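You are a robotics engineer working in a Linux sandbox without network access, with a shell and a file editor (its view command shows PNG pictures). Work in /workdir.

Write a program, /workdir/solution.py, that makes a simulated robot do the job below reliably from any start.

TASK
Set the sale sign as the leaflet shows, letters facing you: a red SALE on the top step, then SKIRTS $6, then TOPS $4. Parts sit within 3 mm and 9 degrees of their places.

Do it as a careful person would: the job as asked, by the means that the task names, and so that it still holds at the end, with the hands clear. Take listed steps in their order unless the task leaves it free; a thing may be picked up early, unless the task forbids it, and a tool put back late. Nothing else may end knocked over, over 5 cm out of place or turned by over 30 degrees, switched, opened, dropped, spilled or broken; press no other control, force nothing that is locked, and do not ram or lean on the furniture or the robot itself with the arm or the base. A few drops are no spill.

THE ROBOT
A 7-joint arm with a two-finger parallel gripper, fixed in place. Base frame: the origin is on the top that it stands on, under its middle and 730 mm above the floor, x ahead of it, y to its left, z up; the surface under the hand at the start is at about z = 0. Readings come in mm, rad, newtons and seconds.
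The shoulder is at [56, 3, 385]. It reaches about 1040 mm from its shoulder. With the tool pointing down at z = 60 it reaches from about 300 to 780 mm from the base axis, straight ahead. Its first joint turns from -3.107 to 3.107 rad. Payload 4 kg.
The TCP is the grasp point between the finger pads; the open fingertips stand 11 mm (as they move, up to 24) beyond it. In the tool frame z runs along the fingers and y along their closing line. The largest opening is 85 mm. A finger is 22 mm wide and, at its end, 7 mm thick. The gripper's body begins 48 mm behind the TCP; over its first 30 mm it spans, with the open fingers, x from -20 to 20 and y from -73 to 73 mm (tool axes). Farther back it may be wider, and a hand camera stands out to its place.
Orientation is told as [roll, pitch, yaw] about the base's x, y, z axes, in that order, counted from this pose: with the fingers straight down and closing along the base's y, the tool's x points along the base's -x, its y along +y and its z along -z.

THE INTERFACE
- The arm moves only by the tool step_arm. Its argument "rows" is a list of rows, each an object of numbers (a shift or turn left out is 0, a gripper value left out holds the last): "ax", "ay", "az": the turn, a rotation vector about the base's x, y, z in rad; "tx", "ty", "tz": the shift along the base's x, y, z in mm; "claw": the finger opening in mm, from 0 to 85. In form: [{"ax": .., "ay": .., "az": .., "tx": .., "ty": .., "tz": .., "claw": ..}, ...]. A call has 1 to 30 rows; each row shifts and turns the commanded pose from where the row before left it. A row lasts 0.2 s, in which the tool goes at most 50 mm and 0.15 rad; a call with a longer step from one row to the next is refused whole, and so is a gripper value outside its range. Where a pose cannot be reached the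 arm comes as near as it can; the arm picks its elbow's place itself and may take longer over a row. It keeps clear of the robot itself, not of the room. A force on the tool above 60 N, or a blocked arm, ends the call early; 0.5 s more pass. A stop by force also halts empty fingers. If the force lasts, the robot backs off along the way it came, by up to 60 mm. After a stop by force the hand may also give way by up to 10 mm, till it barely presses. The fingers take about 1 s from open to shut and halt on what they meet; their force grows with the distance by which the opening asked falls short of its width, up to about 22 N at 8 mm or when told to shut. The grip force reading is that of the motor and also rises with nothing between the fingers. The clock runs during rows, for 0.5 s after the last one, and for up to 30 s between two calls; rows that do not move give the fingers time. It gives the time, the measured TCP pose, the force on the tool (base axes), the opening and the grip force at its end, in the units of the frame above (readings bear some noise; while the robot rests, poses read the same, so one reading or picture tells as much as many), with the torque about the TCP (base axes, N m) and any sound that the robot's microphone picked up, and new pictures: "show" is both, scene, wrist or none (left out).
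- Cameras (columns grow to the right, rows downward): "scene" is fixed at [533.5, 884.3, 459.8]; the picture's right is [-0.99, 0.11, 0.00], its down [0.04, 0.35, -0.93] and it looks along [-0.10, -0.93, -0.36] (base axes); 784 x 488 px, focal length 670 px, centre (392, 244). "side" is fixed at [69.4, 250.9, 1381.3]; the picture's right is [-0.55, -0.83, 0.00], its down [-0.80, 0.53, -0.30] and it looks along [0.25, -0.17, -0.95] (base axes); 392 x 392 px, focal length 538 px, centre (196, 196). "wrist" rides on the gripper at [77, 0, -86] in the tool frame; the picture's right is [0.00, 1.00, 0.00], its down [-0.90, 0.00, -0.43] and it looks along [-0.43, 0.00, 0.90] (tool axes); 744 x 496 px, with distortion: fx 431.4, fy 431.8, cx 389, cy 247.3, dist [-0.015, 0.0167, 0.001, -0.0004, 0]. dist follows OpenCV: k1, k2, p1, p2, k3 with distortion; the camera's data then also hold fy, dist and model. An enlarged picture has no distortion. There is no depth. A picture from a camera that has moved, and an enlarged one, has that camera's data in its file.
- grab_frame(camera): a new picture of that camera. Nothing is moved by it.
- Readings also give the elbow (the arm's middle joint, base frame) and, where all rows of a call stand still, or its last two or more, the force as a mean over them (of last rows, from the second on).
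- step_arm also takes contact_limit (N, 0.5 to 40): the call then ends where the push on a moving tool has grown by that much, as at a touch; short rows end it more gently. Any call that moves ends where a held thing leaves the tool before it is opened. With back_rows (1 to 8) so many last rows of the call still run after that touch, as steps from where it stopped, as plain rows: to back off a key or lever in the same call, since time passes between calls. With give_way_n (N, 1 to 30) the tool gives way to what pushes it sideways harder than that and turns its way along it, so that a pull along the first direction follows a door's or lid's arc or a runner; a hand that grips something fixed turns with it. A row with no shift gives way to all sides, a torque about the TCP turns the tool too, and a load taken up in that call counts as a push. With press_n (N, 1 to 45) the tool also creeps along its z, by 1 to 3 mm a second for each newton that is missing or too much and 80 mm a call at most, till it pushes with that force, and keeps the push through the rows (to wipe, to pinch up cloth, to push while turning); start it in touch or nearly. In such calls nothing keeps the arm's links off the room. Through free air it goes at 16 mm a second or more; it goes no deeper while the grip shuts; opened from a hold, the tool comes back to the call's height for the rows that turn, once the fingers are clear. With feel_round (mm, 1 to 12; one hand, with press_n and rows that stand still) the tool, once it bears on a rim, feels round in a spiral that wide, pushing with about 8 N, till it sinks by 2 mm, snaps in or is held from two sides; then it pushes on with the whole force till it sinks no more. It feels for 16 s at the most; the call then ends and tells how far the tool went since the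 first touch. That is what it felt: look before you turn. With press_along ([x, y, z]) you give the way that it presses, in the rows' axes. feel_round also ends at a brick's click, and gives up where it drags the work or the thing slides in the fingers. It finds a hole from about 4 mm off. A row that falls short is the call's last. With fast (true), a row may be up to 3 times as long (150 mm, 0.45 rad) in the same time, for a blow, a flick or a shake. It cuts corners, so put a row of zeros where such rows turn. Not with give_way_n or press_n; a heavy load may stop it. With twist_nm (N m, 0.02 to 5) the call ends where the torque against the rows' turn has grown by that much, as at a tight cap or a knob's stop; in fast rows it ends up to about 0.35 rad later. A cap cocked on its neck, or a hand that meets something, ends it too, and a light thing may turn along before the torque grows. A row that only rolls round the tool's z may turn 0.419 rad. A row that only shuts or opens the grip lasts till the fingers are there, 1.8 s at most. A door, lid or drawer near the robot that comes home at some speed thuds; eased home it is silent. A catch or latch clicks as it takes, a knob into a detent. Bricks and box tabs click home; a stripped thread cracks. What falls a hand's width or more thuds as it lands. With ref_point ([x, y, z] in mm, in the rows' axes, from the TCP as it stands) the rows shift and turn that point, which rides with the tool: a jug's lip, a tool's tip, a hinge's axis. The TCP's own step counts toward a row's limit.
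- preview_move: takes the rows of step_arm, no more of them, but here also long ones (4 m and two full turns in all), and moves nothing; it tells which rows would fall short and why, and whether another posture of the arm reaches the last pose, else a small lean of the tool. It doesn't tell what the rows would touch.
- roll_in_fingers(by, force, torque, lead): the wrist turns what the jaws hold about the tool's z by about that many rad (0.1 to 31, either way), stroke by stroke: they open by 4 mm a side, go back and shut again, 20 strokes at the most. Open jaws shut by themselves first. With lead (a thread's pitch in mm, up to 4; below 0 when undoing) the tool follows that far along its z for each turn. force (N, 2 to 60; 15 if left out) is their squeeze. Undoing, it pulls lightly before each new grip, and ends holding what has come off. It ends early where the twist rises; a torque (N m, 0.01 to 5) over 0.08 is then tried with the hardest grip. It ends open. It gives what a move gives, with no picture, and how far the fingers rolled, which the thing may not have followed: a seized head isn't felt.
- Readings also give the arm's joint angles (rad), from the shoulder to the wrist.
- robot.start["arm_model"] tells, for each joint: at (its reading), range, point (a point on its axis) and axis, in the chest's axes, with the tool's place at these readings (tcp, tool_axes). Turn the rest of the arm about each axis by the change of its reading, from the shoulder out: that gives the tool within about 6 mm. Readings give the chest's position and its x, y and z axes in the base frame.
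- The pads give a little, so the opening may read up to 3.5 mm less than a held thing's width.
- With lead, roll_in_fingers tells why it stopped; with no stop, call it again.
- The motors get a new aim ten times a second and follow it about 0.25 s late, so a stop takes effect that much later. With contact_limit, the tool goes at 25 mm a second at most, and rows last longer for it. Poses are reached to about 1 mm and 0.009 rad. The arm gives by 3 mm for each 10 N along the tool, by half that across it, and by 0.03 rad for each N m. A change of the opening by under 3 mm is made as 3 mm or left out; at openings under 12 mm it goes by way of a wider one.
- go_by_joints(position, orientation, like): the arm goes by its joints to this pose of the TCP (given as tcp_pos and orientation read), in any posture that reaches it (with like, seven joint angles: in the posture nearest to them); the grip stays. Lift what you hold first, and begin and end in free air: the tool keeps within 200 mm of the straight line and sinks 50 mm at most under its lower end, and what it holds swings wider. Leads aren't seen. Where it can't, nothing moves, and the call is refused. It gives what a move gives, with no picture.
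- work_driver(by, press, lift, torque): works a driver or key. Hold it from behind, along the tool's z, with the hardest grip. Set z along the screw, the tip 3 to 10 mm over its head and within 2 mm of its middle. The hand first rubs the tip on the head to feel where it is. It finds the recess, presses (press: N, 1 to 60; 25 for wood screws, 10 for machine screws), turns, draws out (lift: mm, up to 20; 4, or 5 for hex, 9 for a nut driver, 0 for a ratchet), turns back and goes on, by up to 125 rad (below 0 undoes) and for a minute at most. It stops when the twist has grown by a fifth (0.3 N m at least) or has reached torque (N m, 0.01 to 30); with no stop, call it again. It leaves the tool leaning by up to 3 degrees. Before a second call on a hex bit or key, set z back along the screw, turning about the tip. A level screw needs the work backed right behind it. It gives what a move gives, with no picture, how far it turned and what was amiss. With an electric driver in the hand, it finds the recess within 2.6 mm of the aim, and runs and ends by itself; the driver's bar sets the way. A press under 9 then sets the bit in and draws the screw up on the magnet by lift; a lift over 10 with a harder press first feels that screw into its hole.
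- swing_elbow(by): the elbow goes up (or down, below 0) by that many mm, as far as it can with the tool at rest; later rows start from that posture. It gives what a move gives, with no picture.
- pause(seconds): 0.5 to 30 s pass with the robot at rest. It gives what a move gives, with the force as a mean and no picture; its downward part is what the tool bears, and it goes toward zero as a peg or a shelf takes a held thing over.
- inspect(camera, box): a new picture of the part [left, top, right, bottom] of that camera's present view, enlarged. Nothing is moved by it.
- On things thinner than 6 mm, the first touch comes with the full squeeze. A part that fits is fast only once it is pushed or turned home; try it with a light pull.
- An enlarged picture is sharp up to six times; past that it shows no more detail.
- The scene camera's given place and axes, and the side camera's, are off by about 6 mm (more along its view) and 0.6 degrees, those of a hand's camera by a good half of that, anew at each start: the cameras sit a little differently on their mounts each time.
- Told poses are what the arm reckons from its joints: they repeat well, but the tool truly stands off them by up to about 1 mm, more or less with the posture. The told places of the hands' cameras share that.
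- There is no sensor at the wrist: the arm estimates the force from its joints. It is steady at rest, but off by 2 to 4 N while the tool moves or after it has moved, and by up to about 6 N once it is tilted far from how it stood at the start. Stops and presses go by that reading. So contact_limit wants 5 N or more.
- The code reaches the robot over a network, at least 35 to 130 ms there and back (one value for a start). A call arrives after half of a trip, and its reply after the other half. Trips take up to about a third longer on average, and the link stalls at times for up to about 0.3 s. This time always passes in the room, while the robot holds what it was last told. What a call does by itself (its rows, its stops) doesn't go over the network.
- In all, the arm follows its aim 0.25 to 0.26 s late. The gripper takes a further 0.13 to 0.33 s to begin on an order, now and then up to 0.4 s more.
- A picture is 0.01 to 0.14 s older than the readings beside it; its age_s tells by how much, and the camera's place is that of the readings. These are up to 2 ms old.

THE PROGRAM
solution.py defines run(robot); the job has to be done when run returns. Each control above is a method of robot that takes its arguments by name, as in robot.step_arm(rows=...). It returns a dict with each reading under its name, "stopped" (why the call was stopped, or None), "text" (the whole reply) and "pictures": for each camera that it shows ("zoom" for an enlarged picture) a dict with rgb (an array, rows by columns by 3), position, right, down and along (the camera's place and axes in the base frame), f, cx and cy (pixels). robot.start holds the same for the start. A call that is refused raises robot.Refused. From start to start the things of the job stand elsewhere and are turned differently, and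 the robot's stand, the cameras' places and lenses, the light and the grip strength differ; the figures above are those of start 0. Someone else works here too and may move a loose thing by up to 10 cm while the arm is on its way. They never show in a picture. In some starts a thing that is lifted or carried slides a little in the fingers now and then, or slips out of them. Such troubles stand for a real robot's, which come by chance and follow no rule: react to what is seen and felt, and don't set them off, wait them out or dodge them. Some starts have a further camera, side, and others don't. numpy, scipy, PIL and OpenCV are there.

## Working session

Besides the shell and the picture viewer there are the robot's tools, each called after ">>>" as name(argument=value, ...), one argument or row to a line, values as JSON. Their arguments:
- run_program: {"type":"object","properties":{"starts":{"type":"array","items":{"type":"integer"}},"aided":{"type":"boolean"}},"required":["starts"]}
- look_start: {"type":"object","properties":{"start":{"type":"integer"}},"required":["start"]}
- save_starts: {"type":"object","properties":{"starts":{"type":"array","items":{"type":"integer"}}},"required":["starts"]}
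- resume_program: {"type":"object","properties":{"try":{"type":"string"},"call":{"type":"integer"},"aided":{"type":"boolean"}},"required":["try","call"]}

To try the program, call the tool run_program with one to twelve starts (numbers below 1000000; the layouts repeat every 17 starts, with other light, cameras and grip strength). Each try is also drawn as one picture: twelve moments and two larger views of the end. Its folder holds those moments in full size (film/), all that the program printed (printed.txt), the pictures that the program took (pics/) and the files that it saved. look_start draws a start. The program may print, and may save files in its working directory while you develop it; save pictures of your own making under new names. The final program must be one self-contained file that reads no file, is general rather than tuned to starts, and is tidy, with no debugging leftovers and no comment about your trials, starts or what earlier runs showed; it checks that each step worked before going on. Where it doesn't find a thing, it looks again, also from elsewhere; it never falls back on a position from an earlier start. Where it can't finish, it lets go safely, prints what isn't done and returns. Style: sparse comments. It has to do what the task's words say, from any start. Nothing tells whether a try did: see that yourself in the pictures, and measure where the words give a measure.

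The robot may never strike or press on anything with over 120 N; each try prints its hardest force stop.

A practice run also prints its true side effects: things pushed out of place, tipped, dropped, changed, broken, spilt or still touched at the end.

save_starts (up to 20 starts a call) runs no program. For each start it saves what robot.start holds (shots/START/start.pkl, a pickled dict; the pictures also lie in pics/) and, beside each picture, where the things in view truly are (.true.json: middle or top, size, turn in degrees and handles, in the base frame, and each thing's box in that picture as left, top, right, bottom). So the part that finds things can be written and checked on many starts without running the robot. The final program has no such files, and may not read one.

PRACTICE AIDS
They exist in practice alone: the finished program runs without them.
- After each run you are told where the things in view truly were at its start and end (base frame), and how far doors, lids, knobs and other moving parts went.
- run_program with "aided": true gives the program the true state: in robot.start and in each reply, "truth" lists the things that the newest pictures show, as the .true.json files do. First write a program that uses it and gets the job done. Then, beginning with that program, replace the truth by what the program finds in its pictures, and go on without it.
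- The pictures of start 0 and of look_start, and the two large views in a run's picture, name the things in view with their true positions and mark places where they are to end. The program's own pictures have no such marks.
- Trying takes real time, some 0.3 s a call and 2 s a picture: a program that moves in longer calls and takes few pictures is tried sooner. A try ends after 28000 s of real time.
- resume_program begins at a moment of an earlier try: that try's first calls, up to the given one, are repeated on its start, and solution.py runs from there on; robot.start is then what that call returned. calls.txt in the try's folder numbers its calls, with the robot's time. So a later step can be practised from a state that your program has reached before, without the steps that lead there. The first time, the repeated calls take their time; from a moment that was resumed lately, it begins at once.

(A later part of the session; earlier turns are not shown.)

```bash
cd /workdir && sed -n 981,1461p solution.py
```

```text
def regrips(T, ground):
    """Ways to take up a loose tile and set it down nearer to upright, best first: (tool on the tile, width, rest)."""
    ways = []
    for a, b, c in ((0, 1, 2), (1, 2, 0), (2, 0, 1)):
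        A, B, C = np.eye(3)[[a, b, c]]
        turn, u, v = grid(np.radians(range(0, 360, 15)), *[span(TILE[k] / 2 + 8, 1 if k == 1 else 4) for k in (b, c)]).T
        tips = pose(u[:, None] * B + v[:, None] * C, spin(A, turn) @ np.array([C, A, B]).T)
        tips = tips[(T @ tips)[:, 2, 2] < -0.68]
        area = 4 * np.all(np.abs(apply(tips, grid(span(10, 2), [0], range(-1, -30, -2)))) < TILE / 2, -1).sum(1)
        holds, area = tips[area > 30] @ pose(-finger_tip(TILE[a]) * UP), area[area > 30]
        for holds in (holds, holds @ pose(R=rz(np.pi))) if len(holds) else ():
            tools = T @ holds
            cost = (30 * tightness(ground, tools, TILE[a]) + 40 * (1 + tools[:, 2, 2]) - 0.15 * np.minimum(area, 200)
                    + 0.4 * np.linalg.norm(apply(holds, finger_tip(TILE[a]) * UP[None])[:, 0], axis=1) + 0.1 * TILE[a])
            for rest, to_go in zip(SIDES, (0, 1, 1, 1, 1, 2)):
                lying = pose(UP * np.abs(rest[2] @ TILE) / 2, rest) @ holds
                clear = (apply(lying, finger_points(TILE[a]))[..., 2].min(1) > 1) & (apply(lying, BODY)[..., 2].min(1) > 5)
                total = cost + 100 * to_go + 40 * (1 + lying[:, 2, 2]) + FAR * (~clear | (lying[:, 2, 2] > -0.68))
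                for lean in np.unique(lying[total < FAR / 2, 2, 0].round(2)):
                    k = np.argmin(total + FAR * (lying[:, 2, 0].round(2) != lean))
                    ways.append((total[k], holds[k], TILE[a], rest))
    return sorted(ways, key=lambda way: way[0])


@dataclass
class Stray:
    """A tile that is in no known slot."""
    tile: tuple
    place: np.ndarray
    pose: np.ndarray = None
    read: bool = False
    tries: int = 0
    hold: np.ndarray = None
    landings: list = None


class Job:
    def __init__(self, robot):
        self.robot, self.hand = robot, Hand(robot)
        self.arm = self.hand.arm
        self.block, self.racks = sign_block(), [tile_rack("left rack"), tile_rack("right rack")]
        self.holders = [self.block, *self.racks]
        self.load = self.held = self.style = self.stray = None
        self.way_out, self.barred, self.failures, self.seeds = [], set(), set(), itertools.count()

    # Finding the block and the racks

    def calibrate(self):
        for opening in (85, 70, 55):
            self.hand.grip(opening)
            offset, share = camera_offset(self.hand.look(), self.hand.tool, self.hand.opening)
            if share > 0.6:
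                self.hand.offset = offset
                break
        self.hand.grip(AJAR)

    def overviews(self):
        """The fixed cameras' pictures; then more of them, and the hand's, with the arm in other places."""
        pictures = self.robot.start["pictures"]
        fixed = [name for name in ("scene", "side") if name in pictures]
        yield from (View(pictures[name]) for name in fixed)
        for seed, turn in enumerate((0, 0.5, 1, -0.5, -1, -1.4, -0.75, -0.25, 0.25, 0.75)):
            patch = grid((250, 600), (-130, 130), [0])
            view = self.hand.vantage(apply(pose(self.arm.shoulder * (1, 1, 0), rz(turn)), patch), seed)
            if view:
                yield from (View(self.robot.grab_frame(camera=name)["pictures"][name]) for name in fixed)
                yield view

    def survey(self):
        """Rough places. The racks flank the block and give the bench its frame."""
        blocks, racks = [], []
        for view in self.overviews():
            blocks += [(*patch, view) for patch in self.block.patches(view, (0, 0), 850, 1)]
            racks += [(*patch, view) for patch in self.racks[0].patches(view, (0, 0), 850, 2)]
            for found in sorted(itertools.product(blocks, racks, racks), key=lambda f: -min(p[0] for p in f)):
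                middle, left, right = (patch[1][:3, 3] for patch in found)
                if (min(patch[0] for patch in found) > 0.33 and np.cross(right, left)[2] > 0
                        and np.linalg.norm(right - left) > 450 and np.linalg.norm((left + right) / 2 - middle) < 200):
                    for holder, (_, T, seen) in zip(self.holders, found):
                        holder.pose = pose(T[:3, 3], rz(bearing(right - left)))
                        holder.pose = level(holder.search(seen, T[:3, 3], 30, holder is not self.block)[0])
                    left, right = (rack.pose[:3, 3] for rack in self.racks)
                    self.arm.bench = pose((left + right) / 2, rz(bearing(right - left)))
                    return
        raise Trouble("the block and the racks are not found")

    def locate(self, holder, known=True, facing=False, first=0):
        """Finds a holder with the hand camera, from the front if asked; gives the picture and the pose in it."""
        for seed in range(first, first + 6):
            view = self.hand.vantage(holder.corners(), seed, -holder.pose[:3, 1] if facing else None)
            T, share = holder.search(view, holder.pose[:3, 3], 140, known) if view else (None, 0)
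            if share > 0.35:
                holder.pose = level(T)
                if share > 0.55 and view.frames(view.pixels(holder.corners())).mean() > 0.7:
                    return view, T
        raise Trouble(f"the {holder.name} is not found")

    def read_rack(self, rack):
        rack.tiles = [UNREAD] * len(rack.slots)
        for attempt in range(6):
            view, T = self.locate(rack, attempt > 0, True, attempt)
            for k in [k for k, tile in enumerate(rack.tiles) if tile == UNREAD]:
                tile, mark = read_face(view, T @ rack.seat(k))
                if mark > 0.72:
                    rack.tiles[k] = tile
                elif rack.shows(view, T, k, False) > 0.3 + rack.shows(view, T, k, True):
                    rack.tiles[k] = None
            if UNREAD not in rack.tiles:
                return
            if all(tile in (None, UNREAD) for tile in rack.tiles):
                rack.pose, rack.tiles = rack.pose @ pose(R=rz(np.pi)), rack.tiles[::-1]

    def track(self, holder, k, view, near=False):
        """The seat of slot k as this picture shows it."""
        T, share = holder.settle(view, holder.pose, 0 if near else 4, 0.012)
        if share < (0.35 if near else 0.5):
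            raise Setback(f"the {holder.name} is not where it was")
        seat = pose((T @ holder.seat(k))[:3, 3], level(T)[:3, :3])
        holder.pose = level(seat @ inv(holder.seat(k)))
        return seat

    # From slot to slot

    def rooms(self, holder, k):
        barred = [(holder.name, k, g) in self.barred for g in range(len(GRASPS))]
        return np.where(barred, -FAR, approaches(self.arm, holder.pose @ holder.seat(k) @ GRASPS)[2])

    def free_slots(self):
        return [(rack, j) for rack in self.racks for j, tile in enumerate(rack.tiles) if not tile]

    def routes(self, sources, k):
        """For each source's rooms, a grasp and its cost: one that reaches slot k, or else a slot to grip anew in."""
        there = self.rooms(self.block, k)
        routes = [choose(here, there) for here in sources]
        if min(cost for cost, _ in routes) > FAR / 2:
            for between in [self.rooms(*slot) for slot in self.free_slots()]:
                for n, here in enumerate(sources):
                    cost, g = choose(here, between)
                    routes[n] = min(routes[n], (cost + choose(between, there)[0], g))
        return routes

    def take(self, k):
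        sources = [(rack, j) for rack in self.racks for j, tile in enumerate(rack.tiles) if tile == SIGN[k][:2]]
        if not sources:
            raise Trouble("there is no such tile in the racks")
        (cost, g), (rack, j) = min(zip(self.routes([self.rooms(*slot) for slot in sources], k), sources), key=lambda r: r[0])
        if cost > FAR / 2:
            raise Trouble("the tile is out of reach")
        self.pick(rack, j, g)

    def bring(self, k):
        """Stands the held tile in slot k or, if this grasp does not reach that, in a rack on the way."""
        there = self.rooms(self.block, k)
        if there[self.style] > 0:
            self.place(self.block, k)
        else:
            self.shelve(there)

    def shelve(self, onward):
        slots = [(self.rooms(*slot), slot) for slot in self.free_slots()]
        slots = [(choose(room, onward)[0] - min(room[self.style], 18), slot) for room, slot in slots if room[self.style] > 0]
        if not slots:
            raise Trouble("no slot is in reach")
        self.place(*min(slots, key=lambda s: s[0])[1])

    def arrive(self, holder, k, g):
        """Goes to the gate over a slot; gives the seat as seen from there."""
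        for _ in range(4):
            try:
                gate = self.hand.go_over(holder.pose @ holder.seat(k) @ GRASPS[g])
            except Blocked:
                self.barred.add((holder.name, k, g))
                raise
            view = self.hand.look()
            if self.load:
                self.gauge(view)
            try:
                seat = self.track(holder, k, view)
            except Setback:
                self.locate(holder)
                continue
            self.way_out = [shifted(seat @ GRASPS[g], UP * LIFT), gate]
            return seat
        raise Trouble(f"the {holder.name} does not stay put")

    def rise(self, **options):
        """Straight up out of the tiles, then back to the gate."""
        if self.way_out:
            (lift, gate), self.way_out = self.way_out, []
            self.hand.glide(shifted(self.hand.aim, UP * max(lift[2, 3] - self.hand.aim[2, 3], 0)), gate, **options)

    def pick(self, holder, k, g):
        hand, tile = self.hand, holder.tiles[k]
        tool = self.arrive(holder, k, g) @ GRASPS[g]
        hand.glide(shifted(tool, UP * LIFT), shifted(tool, UP * 36), claw=AJAR, show="wrist")
        seat = self.track(holder, k, hand.look(), True)
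        tool = seat @ GRASPS[g]
        reached = hand.glide(shifted(tool, UP * 30), tool, contact_limit=12, show="wrist")
        holder.tiles[k], self.stray = None, Stray(tile, seat[:3, 3])
        if not reached:
            raise Setback("the fingers met something")
        self.seize(seat, g)

    def seize(self, foot, g):
        """Shuts the fingers on the faces of the tile at foot, and lifts it."""
        hand = self.hand
        hand.look()
        self.held = pose((inv(hand.tool) @ foot)[:3, 3] * (1, 0, 1), GRASPS[g][:3, :3].T)
        hand.clasp(TILE[1])
        self.load, self.style, self.stray = self.stray.tile, g, None
        tile = self.gauge(hand.look(), False)
        self.held = inv(hand.tool) @ tile
        hand.glide(shifted(hand.aim, UP * 14), step=7)
        self.rise()

    def gauge(self, view, loose=True):
        """Where the held tile truly is, for it may have slid down; it then hides a part of the view."""
        T = self.hand.tool @ self.held
        edges = held_edges(view, T)
        if loose:
            slides = np.arange(-3, 12, 0.25)
            poses = T @ pose(-slides[:, None] * UP)
            marks = [comb(view, edges[k:k + 3], poses, 1.2) for k in (0, 3, 6)]
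            slide = slides[np.argmax(np.dot((0.6, 2, 1), marks) + 0.3 * (np.abs(slides) < 0.9))]
            if abs(slide) > 1:
                self.held = self.held @ pose(-slide * UP)
                T = self.hand.tool @ self.held
        F, _ = fit(view, edges, T, (1.5, 0.5, 0.4, 0.002, 0.015 if loose else 0.004, 0.002), (5, 3, 2))
        view.hand.append((F, *TILE_BOX))
        return F

    def offset(self, holder, k):
        """From the held tile's foot to its seat."""
        view = self.hand.look()
        tile = self.gauge(view)
        seat = self.track(holder, k, view, True)
        return seat[:3, 3] - tile[:3, 3]

    def place(self, holder, k):
        hand = self.hand
        seat = self.arrive(holder, k, self.style)
        goal = seat @ GRASPS[self.style]
        goal = shifted(goal, seat[:3, 3] - (goal @ self.held)[:3, 3])
        if not hand.glide(shifted(goal, UP * LIFT), shifted(goal, UP * 17), contact_limit=15, show="wrist"):
            raise Setback("something is in the way")
        for n in range(12):
            dither = 0.3 * n ** 0.5 * np.array([1.6 * np.sin(2.4 * n), np.cos(2.4 * n), 0])
            goal = pose(self.offset(holder, k) + hand.tool[:3, 3] + seat[:3, :3] @ dither, goal[:3, :3])
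            hand.glide(shifted(goal, UP * 14), shifted(goal, UP * 0.8), step=2.5, contact_limit=7, show="wrist")
            if self.offset(holder, k)[2] > -5.5:
                break
            hand.glide(shifted(hand.aim, UP * (goal[2, 3] + 17 - hand.aim[2, 3])), show="wrist")
        else:
            raise Setback("the tile does not go in")
        hand.grip(AJAR)
        holder.tiles[k], self.load = self.load, None
        self.rise(show="wrist")
        view = hand.look()
        T, share = holder.settle(view, holder.pose, 0, 0)
        if share < 0.5 or holder.shows(view, T, k, True) < 0.7:
            self.confirm(holder, [k])

    def confirm(self, holder, slots):
        """Reads the tiles in these slots from the front. The first that is not there counts as a stray."""
        for attempt in range(4):
            view, T = self.locate(holder, True, True, attempt)
            slots = [k for k in slots if read_face(view, T @ holder.seat(k), holder.tiles[k])[1] < 0.8]
            if not slots:
                return
        self.stray = Stray(holder.tiles[slots[0]], (T @ holder.seat(slots[0]))[:3, 3])
        holder.tiles[slots[0]] = None

    # Getting back a tile that went astray

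    def scan(self, centre, reach, facing, turns):
        points = centre + grid((-reach, reach), (-reach, reach), (0, 30))
        views = [self.hand.vantage(points, next(self.seeds), rz(facing + turn)[:, 0]) for turn in turns]
        return [Clues(view, self.holders, self.stray.tile[0]) for view in views if view]

    def sightings(self):
        """Likely poses of the stray with the pictures that show them, from ever farther off."""
        if self.stray.pose is not None:
            yield self.stray.pose, []
        place = self.stray.place * (1, 1, 0)
        for holder in self.holders:
            if box_distance(apply(inv(holder.pose), place), holder.low, holder.high) < 120:
                self.locate(holder)
        around = [place + r * rz(turn)[:, 0] for r, n in ((170, 6), (330, 10)) for turn in np.arange(n) * 2 * np.pi / n]
        around = [p for p in around if box_distance(self.arm.on_bench(p), (-480, -400, -1), (500, 140, 1)) < 0]
        around.sort(key=lambda p: np.linalg.norm(p - place) + 0.3 * np.linalg.norm(p - self.block.pose[:3, 3]))
        for centre in [place, place, *around]:
            clues = self.scan(centre, 90, next(self.seeds), (0, 2.1, 4.2))
            if clues:
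                found = find_stray(clues, Ground(self.holders), self.arm.bench, centre, 140)[:3]
                yield from ((T, clues) for T in found[evidence(clues, found) > 4.5])

    def seek(self):
        """The pose of the stray's middle, and whether its glyph was seen."""
        for T, clues in self.sightings():
            close, ground = self.scan(T[:3, 3], 25, bearing(T[:3, 1]), np.arange(4) * np.pi / 2), Ground(self.holders)
            if len(close) > 1:
                T = find_stray(close + clues, ground, self.arm.bench, T[:3, 3], 35)[0]
                if evidence(close, T[None])[0] > 9:
                    return right_way(at_rest(T, ground), self.stray, close + clues)
        raise Trouble("the tile is lost")

    def retrieve(self, k):
        """Takes up the stray: as from a slot if it stands so, else in a way that can set it down nearer to upright."""
        T, read = self.seek()
        self.stray.place, self.stray.pose, self.stray.read = T[:3, 3], T, read
        _, y, z = self.arm.on_bench(T[:3, 3])
        self.arm.leaflet = max(LEAFLET, y - 0.6 * z + 25)
        tools, ground = T @ FOOT @ GRASPS, Ground(self.holders)
        if read and self.stray.tries < 2:
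            rooms = np.minimum(approaches(self.arm, tools)[2], 18 - 10 * tightness(ground, tools, TILE[1]))
            [(cost, g)] = self.routes([rooms], k)
            if cost < FAR / 2:
                self.reach_for(tools[g], TILE[1])
                return self.seize(T @ FOOT, g)
        ways = regrips(T, ground)
        luck = np.random.default_rng(next(self.seeds)).uniform(0, 40 * self.stray.tries, len(ways))
        for _, hold, width, rest in [ways[n] for n in np.argsort([way[0] for way in ways] + luck)]:
            landings = approaches(self.arm, (T @ hold)[None])[2][0] > 3 and self.landings(hold, rest, ground)
            if landings:
                self.reach_for(T @ hold, width)
                self.hand.clasp(width)
                self.stray.hold, self.stray.landings = hold, landings[:6] + [T]
                self.hand.glide(shifted(self.hand.aim, UP * 25), step=5, contact_limit=15)
                return self.rise()
        self.drag(T, ground)

    def drag(self, T, ground):
        """Slides the stray, with the fingertips on top of it, to where it can be gripped."""
        hand, turns = self.hand, rz(np.radians(range(0, 360, 15)))
        goals = [goal for goal in shifted(T, 22 * turns[:, :, 0]) if ground.gaps(apply(goal, POINTS), -2).min() > -2]
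        goals = [(way[0], goal) for goal in goals for way in regrips(goal, ground)[:3]
                 if approaches(self.arm, (goal @ way[1])[None])[2][0] > 3]
        tools = pose(T[:3, 3] + UP * (np.abs(T[2, :3]) @ TILE / 2 + finger_tip(PLAY) + 3), turns @ DOWNWARD)
        rooms = np.minimum(approaches(self.arm, tools)[2], 18 - 10 * tightness(ground, tools, 0))
        if not goals or rooms.max() < 3 or self.stray.tries > 6:
            raise Trouble("the tile lies where the fingers cannot get it")
        goal = min(goals, key=lambda g: g[0])[1]
        self.reach_for(tools[rooms.argmax()], 0)
        hand.glide(*[hand.aim] * 8, shifted(hand.aim, goal[:3, 3] - T[:3, 3]), step=2, press_n=6)
        hand.aim, self.stray.pose = hand.tool, goal
        self.rise()

    def open_spot(self):
        """A place on the bench in front of the left rack."""
        spots = apply(self.arm.bench, grid(range(-375, 0, 25), range(-250, -125, 25), [0]))
        clear = np.min([box_distance(apply(inv(h.pose), spots), h.low, h.high) for h in self.holders], 0)
        out = np.linalg.norm((spots - self.arm.shoulder)[:, :2], axis=1)
        return spots[np.argmin(np.abs(out - 470) / 3 - np.minimum(clear, 160))]

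    def landings(self, hold, rest, ground):
        """Poses for the tile in the open; the best face away from the robot and let it grip anew."""
        spot, turns = self.open_spot(), np.radians(np.arange(-180, 180, 15))
        outward = bearing(spot - self.arm.shoulder) + np.pi / 2
        goals = pose(spot + UP * np.abs(rest[2] @ TILE) / 2, rz(outward + turns) @ rest)
        _, q, room = approaches(self.arm, goals @ hold)
        then = np.max([approaches(self.arm, goals @ way[1])[2] for way in regrips(goals[0], ground)[:2]], 0)
        worth = np.minimum(room, 25) + np.clip(then, 0, 25) - 3 * np.abs(turns) - np.abs(q[:, 6] - self.hand.q[6])
        return [goals[n] for n in np.argsort(-worth) if room[n] > 3]

    def reach_for(self, tool, width):
        hand = self.hand
        self.stray.tries += 1
        self.way_out = [shifted(tool, UP * LIFT), hand.go_over(tool)]
        hand.grip(width + PLAY)
        if hand.glide(self.way_out[0], shifted(tool, way_up(tool) * 30), contact_limit=12):
            if hand.glide(tool, step=2.5, contact_limit=7):
                return
        if hand.tool[2, 3] > tool[2, 3] + 3:
            raise Setback("the fingers met something")
        hand.glide(shifted(hand.aim, UP * 3))

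    def set_down(self):
        hand, stray = self.hand, self.stray
        if not stray.landings:
            raise Trouble("there is no place to set the tile down")
        goal = stray.landings.pop(0)
        tool = goal @ stray.hold
        self.way_out = [shifted(tool, UP * LIFT), hand.go_over(tool)]
        if not hand.glide(self.way_out[0], shifted(tool, UP * 15), contact_limit=12):
            raise Setback("something is in the way")
        self.release(tool)
        self.stray = Stray(stray.tile, goal[:3, 3], goal, stray.read)

    def release(self, tool):
        """Lowers what is held to that pose or till it touches, and leaves it there."""
        hand = self.hand
        hand.glide(shifted(tool, -UP), step=1.5, contact_limit=6)
        hand.grip(hand.opening + PLAY)
        hand.glide(shifted(hand.aim, UP * 30), step=6)
        self.rise()

    # The job

    def fill(self, k):
        setbacks = Counter()
        for _ in range(36):
            if self.block.tiles[k] and not self.stray:
                return
            try:
                if self.load:
                    self.bring(k)
                elif self.hand.holding:
                    self.set_down()
                elif self.stray:
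                    self.retrieve(k)
                else:
                    self.take(k)
            except (Setback, self.robot.Refused) as setback:
                self.back_off(setback)
                setbacks[str(setback)] += not isinstance(setback, Blocked)
                if setbacks[str(setback)] > 4:
                    raise
            finally:
                self.arm.leaflet = LEAFLET
        raise Trouble("too many setbacks")

    def back_off(self, reason):
        try:
            self.rise()
        except Slipped as slip:
            reason = slip
        if isinstance(reason, Slipped):
            self.load, self.stray = None, Stray(self.load or self.stray.tile, self.hand.tool[:3, 3])

    def let_go(self):
        """Empties the hand: into a rack, or else onto the bench or whatever is below."""
        hand, failure = self.hand, (Trouble, self.robot.Refused)
        with suppress(*failure):
            self.rise()
            if self.load:
                self.shelve(np.full(len(GRASPS), FAR))
        with suppress(*failure):
            self.rise()
            if hand.holding:
                hand.go_over(pose(self.open_spot() + UP * 30, rz(heading(self.block.pose)) @ DOWNWARD))
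        with suppress(*failure):
            if hand.holding:
                self.way_out = [hand.aim, hand.aim]
                self.release(pose((*hand.aim[:2, 3], 25), hand.aim[:3, :3]))
        self.load = self.stray = None

    def set_tiles(self):
        """Fills the empty slots in the sign's order; gives up at the second tile that cannot be set."""
        for k in range(len(SIGN)):
            if len(self.failures) < 2 and k not in self.failures and not self.block.tiles[k]:
                try:
                    self.fill(k)
                except (Trouble, self.robot.Refused) as trouble:
                    print(f"The {SIGN[k][0]} {SIGN[k][1]} cannot be set: {trouble}")
                    self.failures.add(k)
                    self.let_go()

    def work(self):
        self.calibrate()
        self.survey()
        for rack in self.racks:
            self.read_rack(rack)
        self.locate(self.block, False)
        for _ in range(3):
            self.set_tiles()
            self.confirm(self.block, [k for k, tile in enumerate(self.block.tiles) if tile])
            if not self.stray:
                break


def run(robot):
    job = Job(robot)
    try:
        job.work()
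    except (Trouble, robot.Refused) as trouble:
        print("Stopped:", trouble)
        job.let_go()
    missing = [f"{colour} {glyph} on the {STEPS[step]} step"
               for (colour, glyph, step, _), tile in zip(SIGN, job.block.tiles) if not tile]
    if missing:
        print("Not done:", ", ".join(missing))
```

>>> run_program(
  starts=[110,111,112,113,114,115,116,117,118,119,120,121],
)

```text
start 110: the program ran to its end; ended at 668 s after 392 calls; force stops 0; side effects: none; picture: runs/025_start110/film.png
truly, at the start (base frame, mm): sign block middle [357.0, -152.0, 28.0], turned -137.0 degrees; letter tile middle [102.0, -290.0, 27.0], turned -135.0 degrees; letter tile middle [143.0, -331.0, 27.0], turned -135.0 degrees; letter tile middle [112.0, -362.0, 27.0], turned -135.0 degrees; letter tile middle [184.0, -372.0, 27.0], turned -135.0 degrees; letter tile middle [621.0, 53.0, 27.0], turned -137.0 degrees; letter tile middle [612.0, 125.0, 27.0], turned -137.0 degrees; letter tile middle [652.0, 83.0, 27.0], turned -137.0 degrees; letter tile middle [510.0, 109.0, 27.0], turned -137.0 degrees; letter tile middle [41.0, -351.0, 27.0], turned -135.0 degrees; letter tile middle [479.0, 80.0, 27.0], turned -137.0 degrees; price tile middle [173.0, -301.0, 27.0], turned -135.0 degrees; price tile middle [518.0, 37.0, 27.0], turned -137.0 degrees; letter tile middle [589.0, 24.0, 27.0], turned -137.0 degrees; letter tile middle [132.0, -260.0, 27.0], turned -135.0 degrees; letter tile middle [153.0, -403.0, 27.0], turned -135.0 degrees
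truly, at the end (base frame, mm): sign block middle [357.0, -152.0, 28.0], turned -137.0 degrees; letter tile middle [432.0, -151.0, 67.0], turned -137.0 degrees; letter tile middle [405.0, -176.0, 67.0], turned -137.0 degrees; letter tile middle [378.0, -201.0, 67.0], turned -137.0 degrees; letter tile middle [351.0, -226.0, 67.0], turned -137.0 degrees; letter tile middle [329.0, -178.0, 47.0], turned -137.0 degrees; letter tile middle [437.0, -78.0, 47.0], turned -137.0 degrees; letter tile middle [409.0, -103.0, 47.0], turned -137.0 degrees; letter tile middle [383.0, -128.0, 47.0], turned -137.0 degrees; letter tile middle [429.0, -16.0, 27.0], turned -137.0 degrees; letter tile middle [464.0, -52.0, 47.0], turned -137.0 degrees; price tile middle [243.0, -189.0, 27.0], turned -137.0 degrees; price tile middle [251.0, -252.0, 47.0], turned -137.0 degrees; letter tile middle [355.0, -153.0, 47.0], turned -137.0 degrees; letter tile middle [403.0, -41.0, 27.0], turned -137.0 degrees; letter tile middle [375.0, -67.0, 27.0], turned -137.0 degrees

start 111: the program ran to its end; ended at 669 s after 386 calls; force stops 0; side effects: none; picture: runs/025_start111/film.png
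truly, at the start (base frame, mm): sign block middle [395.0, 158.0, 28.0], turned -94.0 degrees; letter tile middle [255.0, -133.0, 27.0], turned -89.0 degrees; letter tile middle [313.0, -132.0, 27.0], turned -89.0 degrees; letter tile middle [314.0, -175.0, 27.0], turned -89.0 degrees; letter tile middle [371.0, -131.0, 27.0], turned -89.0 degrees; letter tile middle [388.0, 476.0, 27.0], turned -90.0 degrees; letter tile middle [330.0, 518.0, 27.0], turned -90.0 degrees; letter tile middle [388.0, 519.0, 27.0], turned -90.0 degrees; letter tile middle [272.0, 432.0, 27.0], turned -90.0 degrees; letter tile middle [256.0, -219.0, 27.0], turned -89.0 degrees; letter tile middle [272.0, 389.0, 27.0], turned -90.0 degrees; price tile middle [312.0, -89.0, 27.0], turned -89.0 degrees; price tile middle [330.0, 389.0, 27.0], turned -90.0 degrees; letter tile middle [388.0, 433.0, 27.0], turned -90.0 degrees; letter tile middle [254.0, -90.0, 27.0], turned -89.0 degrees; letter tile middle [372.0, -174.0, 27.0], turned -89.0 degrees
truly, at the end (base frame, mm): sign block middle [395.0, 158.0, 28.0], turned -94.0 degrees; letter tile middle [448.0, 210.0, 67.0], turned -94.0 degrees; letter tile middle [445.0, 173.0, 67.0], turned -94.0 degrees; letter tile middle [443.0, 136.0, 67.0], turned -94.0 degrees; letter tile middle [440.0, 99.0, 67.0], turned -94.0 degrees; letter tile middle [391.0, 119.0, 47.0], turned -94.0 degrees; letter tile middle [402.0, 267.0, 47.0], turned -94.0 degrees; letter tile middle [400.0, 229.0, 47.0], turned -94.0 degrees; letter tile middle [397.0, 193.0, 47.0], turned -94.0 degrees; letter tile middle [354.0, 307.0, 27.0], turned -94.0 degrees; letter tile middle [405.0, 304.0, 47.0], turned -94.0 degrees; price tile middle [337.0,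 54.0, 27.0], turned -94.0 degrees; price tile middle [384.0, 13.0, 47.0], turned -94.0 degrees; letter tile middle [394.0, 156.0, 47.0], turned -94.0 degrees; letter tile middle [352.0, 270.0, 27.0], turned -94.0 degrees; letter tile middle [350.0, 233.0, 27.0], turned -94.0 degrees

start 112: the program ran to its end; ended at 666 s after 362 calls; force stops 0; side effects: none; picture: runs/025_start112/film.png
truly, at the start (base frame, mm): sign block middle [435.0, -12.0, 28.0], turned -147.0 degrees; letter tile middle [172.0, -149.0, 27.0], turned -135.0 degrees; letter tile middle [213.0, -190.0, 27.0], turned -135.0 degrees; letter tile middle [183.0, -220.0, 27.0], turned -135.0 degrees; letter tile middle [254.0, -231.0, 27.0], turned -135.0 degrees; letter tile middle [685.0, 198.0, 27.0], turned -140.0 degrees; letter tile middle [680.0, 270.0, 27.0], turned -140.0 degrees; letter tile middle [718.0, 226.0, 27.0], turned -140.0 degrees; letter tile middle [577.0, 259.0, 27.0], turned -140.0 degrees; letter tile middle [111.0, -210.0, 27.0], turned -135.0 degrees; letter tile middle [544.0, 232.0, 27.0], turned -140.0 degrees; price tile middle [244.0, -159.0, 27.0], turned -135.0 degrees; price tile middle [582.0, 187.0, 27.0], turned -140.0 degrees; letter tile middle [652.0, 171.0, 27.0], turned -140.0 degrees; letter tile middle [203.0, -118.0, 27.0], turned -135.0 degrees; letter tile middle [224.0, -261.0, 27.0], turned -135.0 degrees
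truly, at the end (base frame, mm): sign block middle [435.0, -12.0, 28.0], turned -147.0 degrees; letter tile middle [509.0, -23.0, 67.0], turned -146.0 degrees; letter tile middle [478.0, -44.0, 67.0], turned -146.0 degrees; letter tile middle [447.0, -64.0, 67.0], turned -146.0 degrees; letter tile middle [416.0, -84.0, 67.0], turned -147.0 degrees; letter tile middle [403.0, -34.0, 47.0], turned -146.0 degrees; letter tile middle [526.0, 48.0, 47.0], turned -146.0 degrees; letter tile middle [495.0, 28.0, 47.0], turned -146.0 degrees; letter tile middle [465.0, 7.0, 47.0], turned -146.0 degrees; letter tile middle [529.0, 110.0, 27.0], turned -147.0 degrees; letter tile middle [557.0, 68.0, 47.0], turned -147.0 degrees; price tile middle [316.0, -30.0, 27.0], turned -146.0 degrees; price tile middle [313.0, -92.0, 47.0], turned -146.0 degrees; letter tile middle [434.0, -13.0, 47.0], turned -146.0 degrees; letter tile middle [498.0, 90.0, 27.0], turned -146.0 degrees; letter tile middle [467.0, 69.0, 27.0], turned -147.0 degrees

start 113: the program ran to its end; ended at 1113 s after 711 calls; force stops 0; side effects: none; picture: runs/025_start113/film.png
truly, at the start (base frame, mm): sign block middle [431.0, -67.0, 28.0], turned -133.0 degrees; letter tile middle [158.0, -202.0, 27.0], turned -137.0 degrees; letter tile middle [197.0, -244.0, 27.0], turned -137.0 degrees; letter tile middle [166.0, -273.0, 27.0], turned -137.0 degrees; letter tile middle [237.0, -287.0, 27.0], turned -137.0 degrees; letter tile middle [682.0, 132.0, 27.0], turned -137.0 degrees; letter tile middle [673.0, 204.0, 27.0], turned -137.0 degrees; letter tile middle [713.0, 161.0, 27.0], turned -137.0 degrees; letter tile middle [571.0, 187.0, 27.0], turned -137.0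 degrees; letter tile middle [95.0, -260.0, 27.0], turned -137.0 degrees; letter tile middle [540.0, 157.0, 27.0], turned -137.0 degrees; price tile middle [229.0, -215.0, 27.0], turned -137.0 degrees; price tile middle [580.0, 115.0, 27.0], turned -137.0 degrees; letter tile middle [651.0, 102.0, 27.0], turned -137.0 degrees; letter tile middle [190.0, -172.0, 27.0], turned -137.0 degrees; letter tile middle [205.0, -316.0, 27.0], turned -137.0 degrees
truly, at the end (base frame, mm): sign block middle [450.0, -46.0, 28.0], turned -137.0 degrees; letter tile middle [524.0, -45.0, 67.0], turned -137.0 degrees; letter tile middle [497.0, -70.0, 67.0], turned -137.0 degrees; letter tile middle [470.0, -95.0, 67.0], turned -137.0 degrees; letter tile middle [443.0, -120.0, 67.0], turned -137.0 degrees; letter tile middle [422.0, -73.0, 47.0], turned -137.0 degrees; letter tile middle [530.0, 28.0, 47.0], turned -137.0 degrees; letter tile middle [503.0, 3.0, 47.0], turned -137.0 degrees; letter tile middle [476.0, -23.0, 47.0], turned -137.0 degrees; letter tile middle [521.0, 88.0, 28.0], turned -137.0 degrees; letter tile middle [408.0, 299.0, 22.0], turned 47.0 degrees; price tile middle [229.0, -215.0, 27.0], turned -137.0 degrees; price tile middle [343.0, -145.0, 47.0], turned -137.0 degrees; letter tile middle [449.0, -48.0, 47.0], turned -137.0 degrees; letter tile middle [456.0, 314.0, 4.0], turned 136.0 degrees; letter tile middle [205.0, -316.0, 27.0], turned -137.0 degrees
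The white S cannot be set: the tile does not go in
The white O cannot be set: the block is not where it was
Not done: white S on the middle step, white T on the lowest step, white O on the lowest step, white P on the lowest step, white S on the lowest step, yellow $ on the lowest step, yellow 4 on the lowest step

start 114: the program ran to its end; ended at 564 s after 339 calls; force stops 0; side effects: none; picture: runs/025_start114/film.png
truly, at the start (base frame, mm): sign block middle [375.0, 146.0, 28.0], turned -80.0 degrees; letter tile middle [277.0, -134.0, 27.0], turned -90.0 degrees; letter tile middle [335.0, -134.0, 27.0], turned -90.0 degrees; letter tile middle [335.0, -177.0, 27.0], turned -90.0 degrees; letter tile middle [393.0, -134.0, 27.0], turned -90.0 degrees; letter tile middle [401.0, 461.0, 27.0], turned -94.0 degrees; letter tile middle [345.0, 508.0, 27.0], turned -94.0 degrees; letter tile middle [403.0, 504.0, 27.0], turned -94.0 degrees; letter tile middle [282.0, 425.0, 27.0], turned -94.0 degrees; letter tile middle [277.0, -220.0, 27.0], turned -90.0 degrees; letter tile middle [279.0, 383.0, 27.0], turned -94.0 degrees; price tile middle [335.0, -91.0, 27.0], turned -90.0 degrees; price tile middle [337.0, 379.0, 27.0], turned -94.0 degrees; letter tile middle [398.0, 418.0, 27.0], turned -94.0 degrees; letter tile middle [277.0, -91.0, 27.0], turned -90.0 degrees; letter tile middle [393.0, -177.0, 27.0], turned -90.0 degrees
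truly, at the end (base frame, mm): sign block middle [375.0, 146.0, 28.0], turned -80.0 degrees; letter tile middle [415.0, 209.0, 67.0], turned -80.0 degrees; letter tile middle [421.0, 172.0, 67.0], turned -80.0 degrees; letter tile middle [427.0, 135.0, 67.0], turned -80.0 degrees; letter tile middle [434.0, 99.0, 67.0], turned -81.0 degrees; letter tile middle [382.0, 107.0, 47.0], turned -80.0 degrees; letter tile middle [357.0, 253.0, 47.0], turned -80.0 degrees; letter tile middle [363.0, 216.0, 47.0], turned -80.0 degrees; letter tile middle [369.0, 179.0, 47.0], turned -81.0 degrees; letter tile middle [301.0, 281.0, 27.0], turned -81.0 degrees; letter tile middle [350.0, 290.0, 47.0], turned -81.0 degrees; price tile middle [344.0, 30.0, 27.0], turned -81.0 degrees; price tile middle [399.0, 2.0, 47.0], turned -80.0 degrees; letter tile middle [375.0, 144.0, 47.0], turned -80.0 degrees; letter tile middle [307.0, 244.0, 27.0], turned -81.0 degrees; letter tile middle [314.0, 208.0, 27.0], turned -80.0 degrees

start 115: the program ran to its end; ended at 580 s after 341 calls; force stops 0; side effects: none; picture: runs/025_start115/film.png
truly, at the start (base frame, mm): sign block middle [357.0, -89.0, 28.0], turned -134.0 degrees; letter tile middle [98.0, -206.0, 27.0], turned -134.0 degrees; letter tile middle [139.0, -246.0, 27.0], turned -134.0 degrees; letter tile middle [109.0, -277.0, 27.0], turned -134.0 degrees; letter tile middle [181.0, -287.0, 27.0], turned -134.0 degrees; letter tile middle [620.0, 129.0, 27.0], turned -132.0 degrees; letter tile middle [606.0, 200.0, 27.0], turned -132.0 degrees; letter tile middle [649.0, 161.0, 27.0], turned -132.0 degrees; letter tile middle [505.0, 175.0, 27.0], turned -132.0 degrees; letter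 tile middle [38.0, -268.0, 27.0], turned -134.0 degrees; letter tile middle [477.0, 143.0, 27.0], turned -132.0 degrees; price tile middle [169.0, -216.0, 27.0], turned -134.0 degrees; price tile middle [520.0, 104.0, 27.0], turned -132.0 degrees; letter tile middle [592.0, 97.0, 27.0], turned -132.0 degrees; letter tile middle [128.0, -175.0, 27.0], turned -134.0 degrees; letter tile middle [151.0, -318.0, 27.0], turned -134.0 degrees
truly, at the end (base frame, mm): sign block middle [357.0, -89.0, 28.0], turned -134.0 degrees; letter tile middle [432.0, -85.0, 67.0], turned -134.0 degrees; letter tile middle [406.0, -111.0, 67.0], turned -134.0 degrees; letter tile middle [380.0, -138.0, 67.0], turned -134.0 degrees; letter tile middle [354.0, -164.0, 67.0], turned -134.0 degrees; letter tile middle [330.0, -117.0, 47.0], turned -135.0 degrees; letter tile middle [433.0, -12.0, 47.0], turned -134.0 degrees; letter tile middle [407.0, -38.0, 47.0], turned -134.0 degrees; letter tile middle [382.0, -64.0, 47.0], turned -134.0 degrees; letter tile middle [423.0, 50.0, 27.0], turned -134.0 degrees; letter tile middle [459.0, 15.0, 47.0], turned -134.0 degrees; price tile middle [245.0, -133.0, 27.0], turned -135.0 degrees; price tile middle [256.0, -193.0, 47.0], turned -134.0 degrees; letter tile middle [356.0, -91.0, 47.0], turned -134.0 degrees; letter tile middle [398.0, 23.0, 27.0], turned -134.0 degrees; letter tile middle [372.0, -2.0, 27.0], turned -134.0 degrees

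start 116: the program ran to its end; ended at 634 s after 378 calls; force stops 0; side effects: none; picture: runs/025_start116/film.png
truly, at the start (base frame, mm): sign block middle [382.0, 140.0, 28.0], turned -99.0 degrees; letter tile middle [277.0, -134.0, 27.0], turned -90.0 degrees; letter tile middle [335.0, -134.0, 27.0], turned -90.0 degrees; letter tile middle [335.0, -177.0, 27.0], turned -90.0 degrees; letter tile middle [393.0, -134.0, 27.0], turned -90.0 degrees; letter tile middle [401.0, 471.0, 27.0], turned -94.0 degrees; letter tile middle [346.0, 518.0, 27.0], turned -94.0 degrees; letter tile middle [404.0, 514.0, 27.0], turned -94.0 degrees; letter tile middle [282.0, 436.0, 27.0], turned -94.0 degrees; letter tile middle [277.0, -220.0, 27.0], turned -90.0 degrees; letter tile middle [279.0, 393.0, 27.0], turned -94.0 degrees; price tile middle [335.0, -91.0, 27.0], turned -90.0 degrees; price tile middle [337.0, 389.0, 27.0], turned -94.0 degrees; letter tile middle [398.0, 428.0, 27.0], turned -94.0 degrees; letter tile middle [277.0, -91.0, 27.0], turned -90.0 degrees; letter tile middle [393.0, -177.0, 27.0], turned -90.0 degrees
truly, at the end (base frame, mm): sign block middle [383.0, 140.0, 28.0], turned -99.0 degrees; letter tile middle [441.0, 187.0, 67.0], turned -99.0 degrees; letter tile middle [435.0, 150.0, 67.0], turned -99.0 degrees; letter tile middle [429.0, 115.0, 67.0], turned -98.0 degrees; letter tile middle [424.0, 77.0, 67.0], turned -98.0 degrees; letter tile middle [377.0, 102.0, 47.0], turned -99.0 degrees; letter tile middle [399.0, 248.0, 47.0], turned -98.0 degrees; letter tile middle [394.0, 211.0, 47.0], turned -98.0 degrees; letter tile middle [388.0, 174.0, 47.0], turned -99.0 degrees; letter tile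 middle [356.0, 291.0, 27.0], turned -99.0 degrees; letter tile middle [405.0, 284.0, 47.0], turned -99.0 degrees; price tile middle [316.0, 40.0, 27.0], turned -99.0 degrees; price tile middle [361.0, -4.0, 47.0], turned -99.0 degrees; letter tile middle [382.0, 137.0, 47.0], turned -99.0 degrees; letter tile middle [350.0, 255.0, 27.0], turned -98.0 degrees; letter tile middle [345.0, 219.0, 27.0], turned -98.0 degrees

start 117: the program ran to its end; ended at 541 s after 330 calls; force stops 0; side effects: none; picture: runs/025_start117/film.png
truly, at the start (base frame, mm): sign block middle [383.0, -114.0, 28.0], turned -128.0 degrees; letter tile middle [137.0, -255.0, 27.0], turned -135.0 degrees; letter tile middle [178.0, -296.0, 27.0], turned -135.0 degrees; letter tile middle [148.0, -326.0, 27.0], turned -135.0 degrees; letter tile middle [219.0, -337.0, 27.0], turned -135.0 degrees; letter tile middle [643.0, 88.0, 27.0], turned -135.0 degrees; letter tile middle [632.0, 159.0, 27.0], turned -135.0 degrees; letter tile middle [673.0, 118.0, 27.0], turned -135.0 degrees; letter tile middle [531.0, 139.0, 27.0], turned -135.0 degrees; letter tile middle [76.0, -316.0, 27.0], turned -135.0 degrees; letter tile middle [500.0, 109.0, 27.0], turned -135.0 degrees; price tile middle [208.0, -265.0, 27.0], turned -135.0 degrees; price tile middle [541.0, 68.0, 27.0], turned -135.0 degrees; letter tile middle [613.0, 57.0, 27.0], turned -135.0 degrees; letter tile middle [167.0, -224.0, 27.0], turned -135.0 degrees; letter tile middle [189.0, -367.0, 27.0], turned -135.0 degrees
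truly, at the end (base frame, mm): sign block middle [383.0, -114.0, 28.0], turned -128.0 degrees; letter tile middle [457.0, -102.0, 67.0], turned -128.0 degrees; letter tile middle [434.0, -131.0, 67.0], turned -128.0 degrees; letter tile middle [411.0, -160.0, 67.0], turned -128.0 degrees; letter tile middle [388.0, -189.0, 67.0], turned -128.0 degrees; letter tile middle [359.0, -145.0, 47.0], turned -128.0 degrees; letter tile middle [452.0, -29.0, 47.0], turned -128.0 degrees; letter tile middle [428.0, -58.0, 47.0], turned -128.0 degrees; letter tile middle [405.0, -86.0, 47.0], turned -128.0 degrees; letter tile middle [435.0, 31.0, 27.0], turned -128.0 degrees; letter tile middle [474.0, 0.0, 47.0], turned -128.0 degrees; price tile middle [276.0, -168.0, 27.0], turned -128.0 degrees; price tile middle [293.0, -229.0, 47.0], turned -128.0 degrees; letter tile middle [382.0, -116.0, 47.0], turned -128.0 degrees; letter tile middle [412.0, 3.0, 27.0], turned -128.0 degrees; letter tile middle [388.0, -27.0, 27.0], turned -128.0 degrees

start 118: the program ran to its end; ended at 560 s after 337 calls; force stops 0; side effects: none; picture: runs/025_start118/film.png
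truly, at the start (base frame, mm): sign block middle [386.0, 129.0, 28.0], turned -90.0 degrees; letter tile middle [277.0, -134.0, 27.0], turned -90.0 degrees; letter tile middle [335.0, -134.0, 27.0], turned -90.0 degrees; letter tile middle [335.0, -177.0, 27.0], turned -90.0 degrees; letter tile middle [393.0, -134.0, 27.0], turned -90.0 degrees; letter tile middle [391.0, 467.0, 27.0], turned -95.0 degrees; letter tile middle [337.0, 514.0, 27.0], turned -95.0 degrees; letter tile middle [394.0, 509.0, 27.0], turned -95.0 degrees; letter tile middle [272.0, 433.0, 27.0], turned -95.0 degrees; letter tile middle [277.0, -220.0, 27.0], turned -90.0 degrees; letter tile middle [268.0, 390.0, 27.0], turned -95.0 degrees; price tile middle [335.0, -91.0, 27.0], turned -90.0 degrees; price tile middle [326.0, 386.0, 27.0], turned -95.0 degrees; letter tile middle [388.0, 424.0, 27.0], turned -95.0 degrees; letter tile middle [277.0, -91.0, 27.0], turned -90.0 degrees; letter tile middle [393.0, -177.0, 27.0], turned -90.0 degrees
truly, at the end (base frame, mm): sign block middle [386.0, 129.0, 28.0], turned -90.0 degrees; letter tile middle [436.0, 185.0, 67.0], turned -90.0 degrees; letter tile middle [436.0, 147.0, 67.0], turned -90.0 degrees; letter tile middle [436.0, 111.0, 67.0], turned -90.0 degrees; letter tile middle [436.0, 73.0, 67.0], turned -90.0 degrees; letter tile middle [386.0, 90.0, 47.0], turned -90.0 degrees; letter tile middle [386.0, 237.0, 47.0], turned -90.0 degrees; letter tile middle [386.0, 200.0, 47.0], turned -90.0 degrees; letter tile middle [386.0, 163.0, 47.0], turned -90.0 degrees; letter tile middle [336.0, 274.0, 27.0], turned -90.0 degrees; letter tile middle [386.0, 274.0, 47.0], turned -90.0 degrees; price tile middle [336.0, 20.0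, 27.0], turned -90.0 degrees; price tile middle [386.0, -16.0, 47.0], turned -90.0 degrees; letter tile middle [386.0, 127.0, 47.0], turned -90.0 degrees; letter tile middle [336.0, 237.0, 27.0], turned -90.0 degrees; letter tile middle [335.0, 202.0, 27.0], turned -90.0 degrees

start 119: the program ran to its end; ended at 653 s after 374 calls; force stops 0; side effects: none; picture: runs/025_start119/film.png
truly, at the start (base frame, mm): sign block middle [366.0, 34.0, 28.0], turned -141.0 degrees; letter tile middle [172.0, -149.0, 27.0], turned -135.0 degrees; letter tile middle [213.0, -190.0, 27.0], turned -135.0 degrees; letter tile middle [183.0, -220.0, 27.0], turned -135.0 degrees; letter tile middle [254.0, -231.0, 27.0], turned -135.0 degrees; letter tile middle [679.0, 197.0, 27.0], turned -134.0 degrees; letter tile middle [667.0, 268.0, 27.0], turned -134.0 degrees; letter tile middle [709.0, 228.0, 27.0], turned -134.0 degrees; letter tile middle [566.0, 247.0, 27.0], turned -134.0 degrees; letter tile middle [111.0, -210.0, 27.0], turned -135.0 degrees; letter tile middle [536.0, 216.0, 27.0], turned -134.0 degrees; price tile middle [244.0, -159.0, 27.0], turned -135.0 degrees; price tile middle [578.0, 176.0, 27.0], turned -134.0 degrees; letter tile middle [649.0, 166.0, 27.0], turned -134.0 degrees; letter tile middle [203.0, -118.0, 27.0], turned -135.0 degrees; letter tile middle [224.0, -261.0, 27.0], turned -135.0 degrees
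truly, at the end (base frame, mm): sign block middle [367.0, 34.0, 28.0], turned -141.0 degrees; letter tile middle [442.0, 31.0, 67.0], turned -141.0 degrees; letter tile middle [412.0, 7.0, 67.0], turned -141.0 degrees; letter tile middle [384.0, -16.0, 67.0], turned -141.0 degrees; letter tile middle [355.0, -39.0, 67.0], turned -141.0 degrees; letter tile middle [337.0, 10.0, 47.0], turned -141.0 degrees; letter tile middle [450.0, 103.0, 47.0], turned -141.0 degrees; letter tile middle [422.0, 80.0, 47.0], turned -141.0 degrees; letter tile middle [393.0, 56.0, 47.0], turned -141.0 degrees; letter tile middle [448.0, 165.0, 27.0], turned -141.0 degrees; letter tile middle [480.0, 127.0, 47.0], turned -141.0 degrees; price tile middle [251.0, 4.0, 27.0], turned -141.0 degrees; price tile middle [254.0, -58.0, 47.0], turned -140.0 degrees; letter tile middle [365.0, 33.0, 47.0], turned -141.0 degrees; letter tile middle [419.0, 141.0, 27.0], turned -140.0 degrees; letter tile middle [391.0, 119.0, 27.0], turned -141.0 degrees

start 120: the program ran to its end; ended at 197 s after 59 calls; force stops 1, the hardest at 66 N; side effects: stock tee was pushed out of place; sign tile is still touched; picture: runs/025_start120/film.png
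truly, at the start (base frame, mm): sign block middle [452.0, 55.0, 28.0], turned 132.0 degrees; letter tile middle [208.0, -184.0, 27.0], turned -135.0 degrees; letter tile middle [249.0, -225.0, 27.0], turned -135.0 degrees; letter tile middle [218.0, -256.0, 27.0], turned -135.0 degrees; letter tile middle [290.0, -266.0, 27.0], turned -135.0 degrees; letter tile middle [723.0, 168.0, 27.0], turned -138.0 degrees; letter tile middle [716.0, 240.0, 27.0], turned -138.0 degrees; letter tile middle [755.0, 197.0, 27.0], turned -138.0 degrees; letter tile middle [613.0, 224.0, 27.0], turned -138.0 degrees; letter tile middle [147.0, -245.0, 27.0], turned -135.0 degrees; letter tile middle [582.0, 195.0, 27.0], turned -138.0 degrees; price tile middle [279.0, -195.0, 27.0], turned -135.0 degrees; price tile middle [621.0, 153.0, 27.0], turned -138.0 degrees; letter tile middle [692.0, 139.0, 27.0], turned -138.0 degrees; letter tile middle [238.0, -154.0, 27.0], turned -135.0 degrees; letter tile middle [259.0, -297.0, 27.0], turned -135.0 degrees
truly, at the end (base frame, mm): sign block middle [452.0, 55.0, 28.0], turned 132.0 degrees; letter tile middle [150.0, -52.0, 27.0], turned -157.0 degrees; letter tile middle [427.0, 7.0, 67.0], turned 132.0 degrees; letter tile middle [134.0, -122.0, 27.0], turned -157.0 degrees; letter tile middle [196.0, -159.0, 27.0], turned -157.0 degrees; letter tile middle [723.0, 168.0, 27.0], turned -138.0 degrees; letter tile middle [716.0, 240.0, 27.0], turned -138.0 degrees; letter tile middle [755.0, 197.0, 27.0], turned -138.0 degrees; letter tile middle [613.0, 224.0, 27.0], turned -138.0 degrees; letter tile middle [76.0, -90.0, 29.0], turned -156.0 degrees; letter tile middle [582.0, 195.0, 27.0], turned -138.0 degrees; price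 tile middle [213.0, -89.0, 27.0], turned -157.0 degrees; price tile middle [621.0, 153.0, 27.0], turned -138.0 degrees; letter tile middle [692.0, 139.0, 27.0], turned -138.0 degrees; letter tile middle [191.0, -35.0, 27.0], turned -157.0 degrees; letter tile middle [157.0, -175.0, 27.0], turned -157.0 degrees
The red S cannot be set: there is no such tile in the racks
The red L cannot be set: there is no such tile in the racks
Not done: red S on the top step, red L on the top step, red E on the top step, white S on the middle step, white K on the middle step, white I on the middle step, white R on the middle step, white T on the middle step, white S on the middle step, yellow $ on the middle step, yellow 6 on the middle step, white T on the lowest step, white O on the lowest step, white P on the lowest step, white S on the lowest step, yellow $ on the lowest step, yellow 4 on the lowest step

start 121: the program ran to its end; ended at 536 s after 324 calls; force stops 0; side effects: none; picture: runs/025_start121/film.png
truly, at the start (base frame, mm): sign block middle [389.0, 143.0, 28.0], turned -90.0 degrees; letter tile middle [273.0, -119.0, 27.0], turned -95.0 degrees; letter tile middle [331.0, -124.0, 27.0], turned -95.0 degrees; letter tile middle [328.0, -166.0, 27.0], turned -95.0 degrees; letter tile middle [389.0, -128.0, 27.0], turned -95.0 degrees; letter tile middle [390.0, 486.0, 27.0], turned -87.0 degrees; letter tile middle [330.0, 525.0, 27.0], turned -87.0 degrees; letter tile middle [388.0, 529.0, 27.0], turned -87.0 degrees; letter tile middle [277.0, 436.0, 27.0], turned -87.0 degrees; letter tile middle [266.0, -205.0, 27.0], turned -95.0 degrees; letter tile middle [279.0, 393.0, 27.0], turned -87.0 degrees; price tile middle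 [334.0, -81.0, 27.0], turned -95.0 degrees; price tile middle [337.0, 397.0, 27.0], turned -87.0 degrees; letter tile middle [393.0, 443.0, 27.0], turned -87.0 degrees; letter tile middle [277.0, -76.0, 27.0], turned -95.0 degrees; letter tile middle [385.0, -171.0, 27.0], turned -95.0 degrees
truly, at the end (base frame, mm): sign block middle [389.0, 143.0, 28.0], turned -90.0 degrees; letter tile middle [439.0, 198.0, 67.0], turned -91.0 degrees; letter tile middle [439.0, 162.0, 67.0], turned -91.0 degrees; letter tile middle [439.0, 125.0, 67.0], turned -90.0 degrees; letter tile middle [439.0, 88.0, 67.0], turned -90.0 degrees; letter tile middle [389.0, 105.0, 47.0], turned -91.0 degrees; letter tile middle [390.0, 253.0, 47.0], turned -90.0 degrees; letter tile middle [389.0, 216.0, 47.0], turned -90.0 degrees; letter tile middle [389.0, 179.0, 47.0], turned -90.0 degrees; letter tile middle [340.0, 290.0, 27.0], turned -91.0 degrees; letter tile middle [390.0, 289.0, 47.0], turned -91.0 degrees; price tile middle [338.0, 35.0, 27.0], turned -90.0 degrees; price tile middle [388.0, -2.0, 47.0], turned -90.0 degrees; letter tile middle [389.0, 142.0, 47.0], turned -90.0 degrees; letter tile middle [340.0, 253.0, 27.0], turned -90.0 degrees; letter tile middle [339.0, 216.0, 27.0], turned -91.0 degrees
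```

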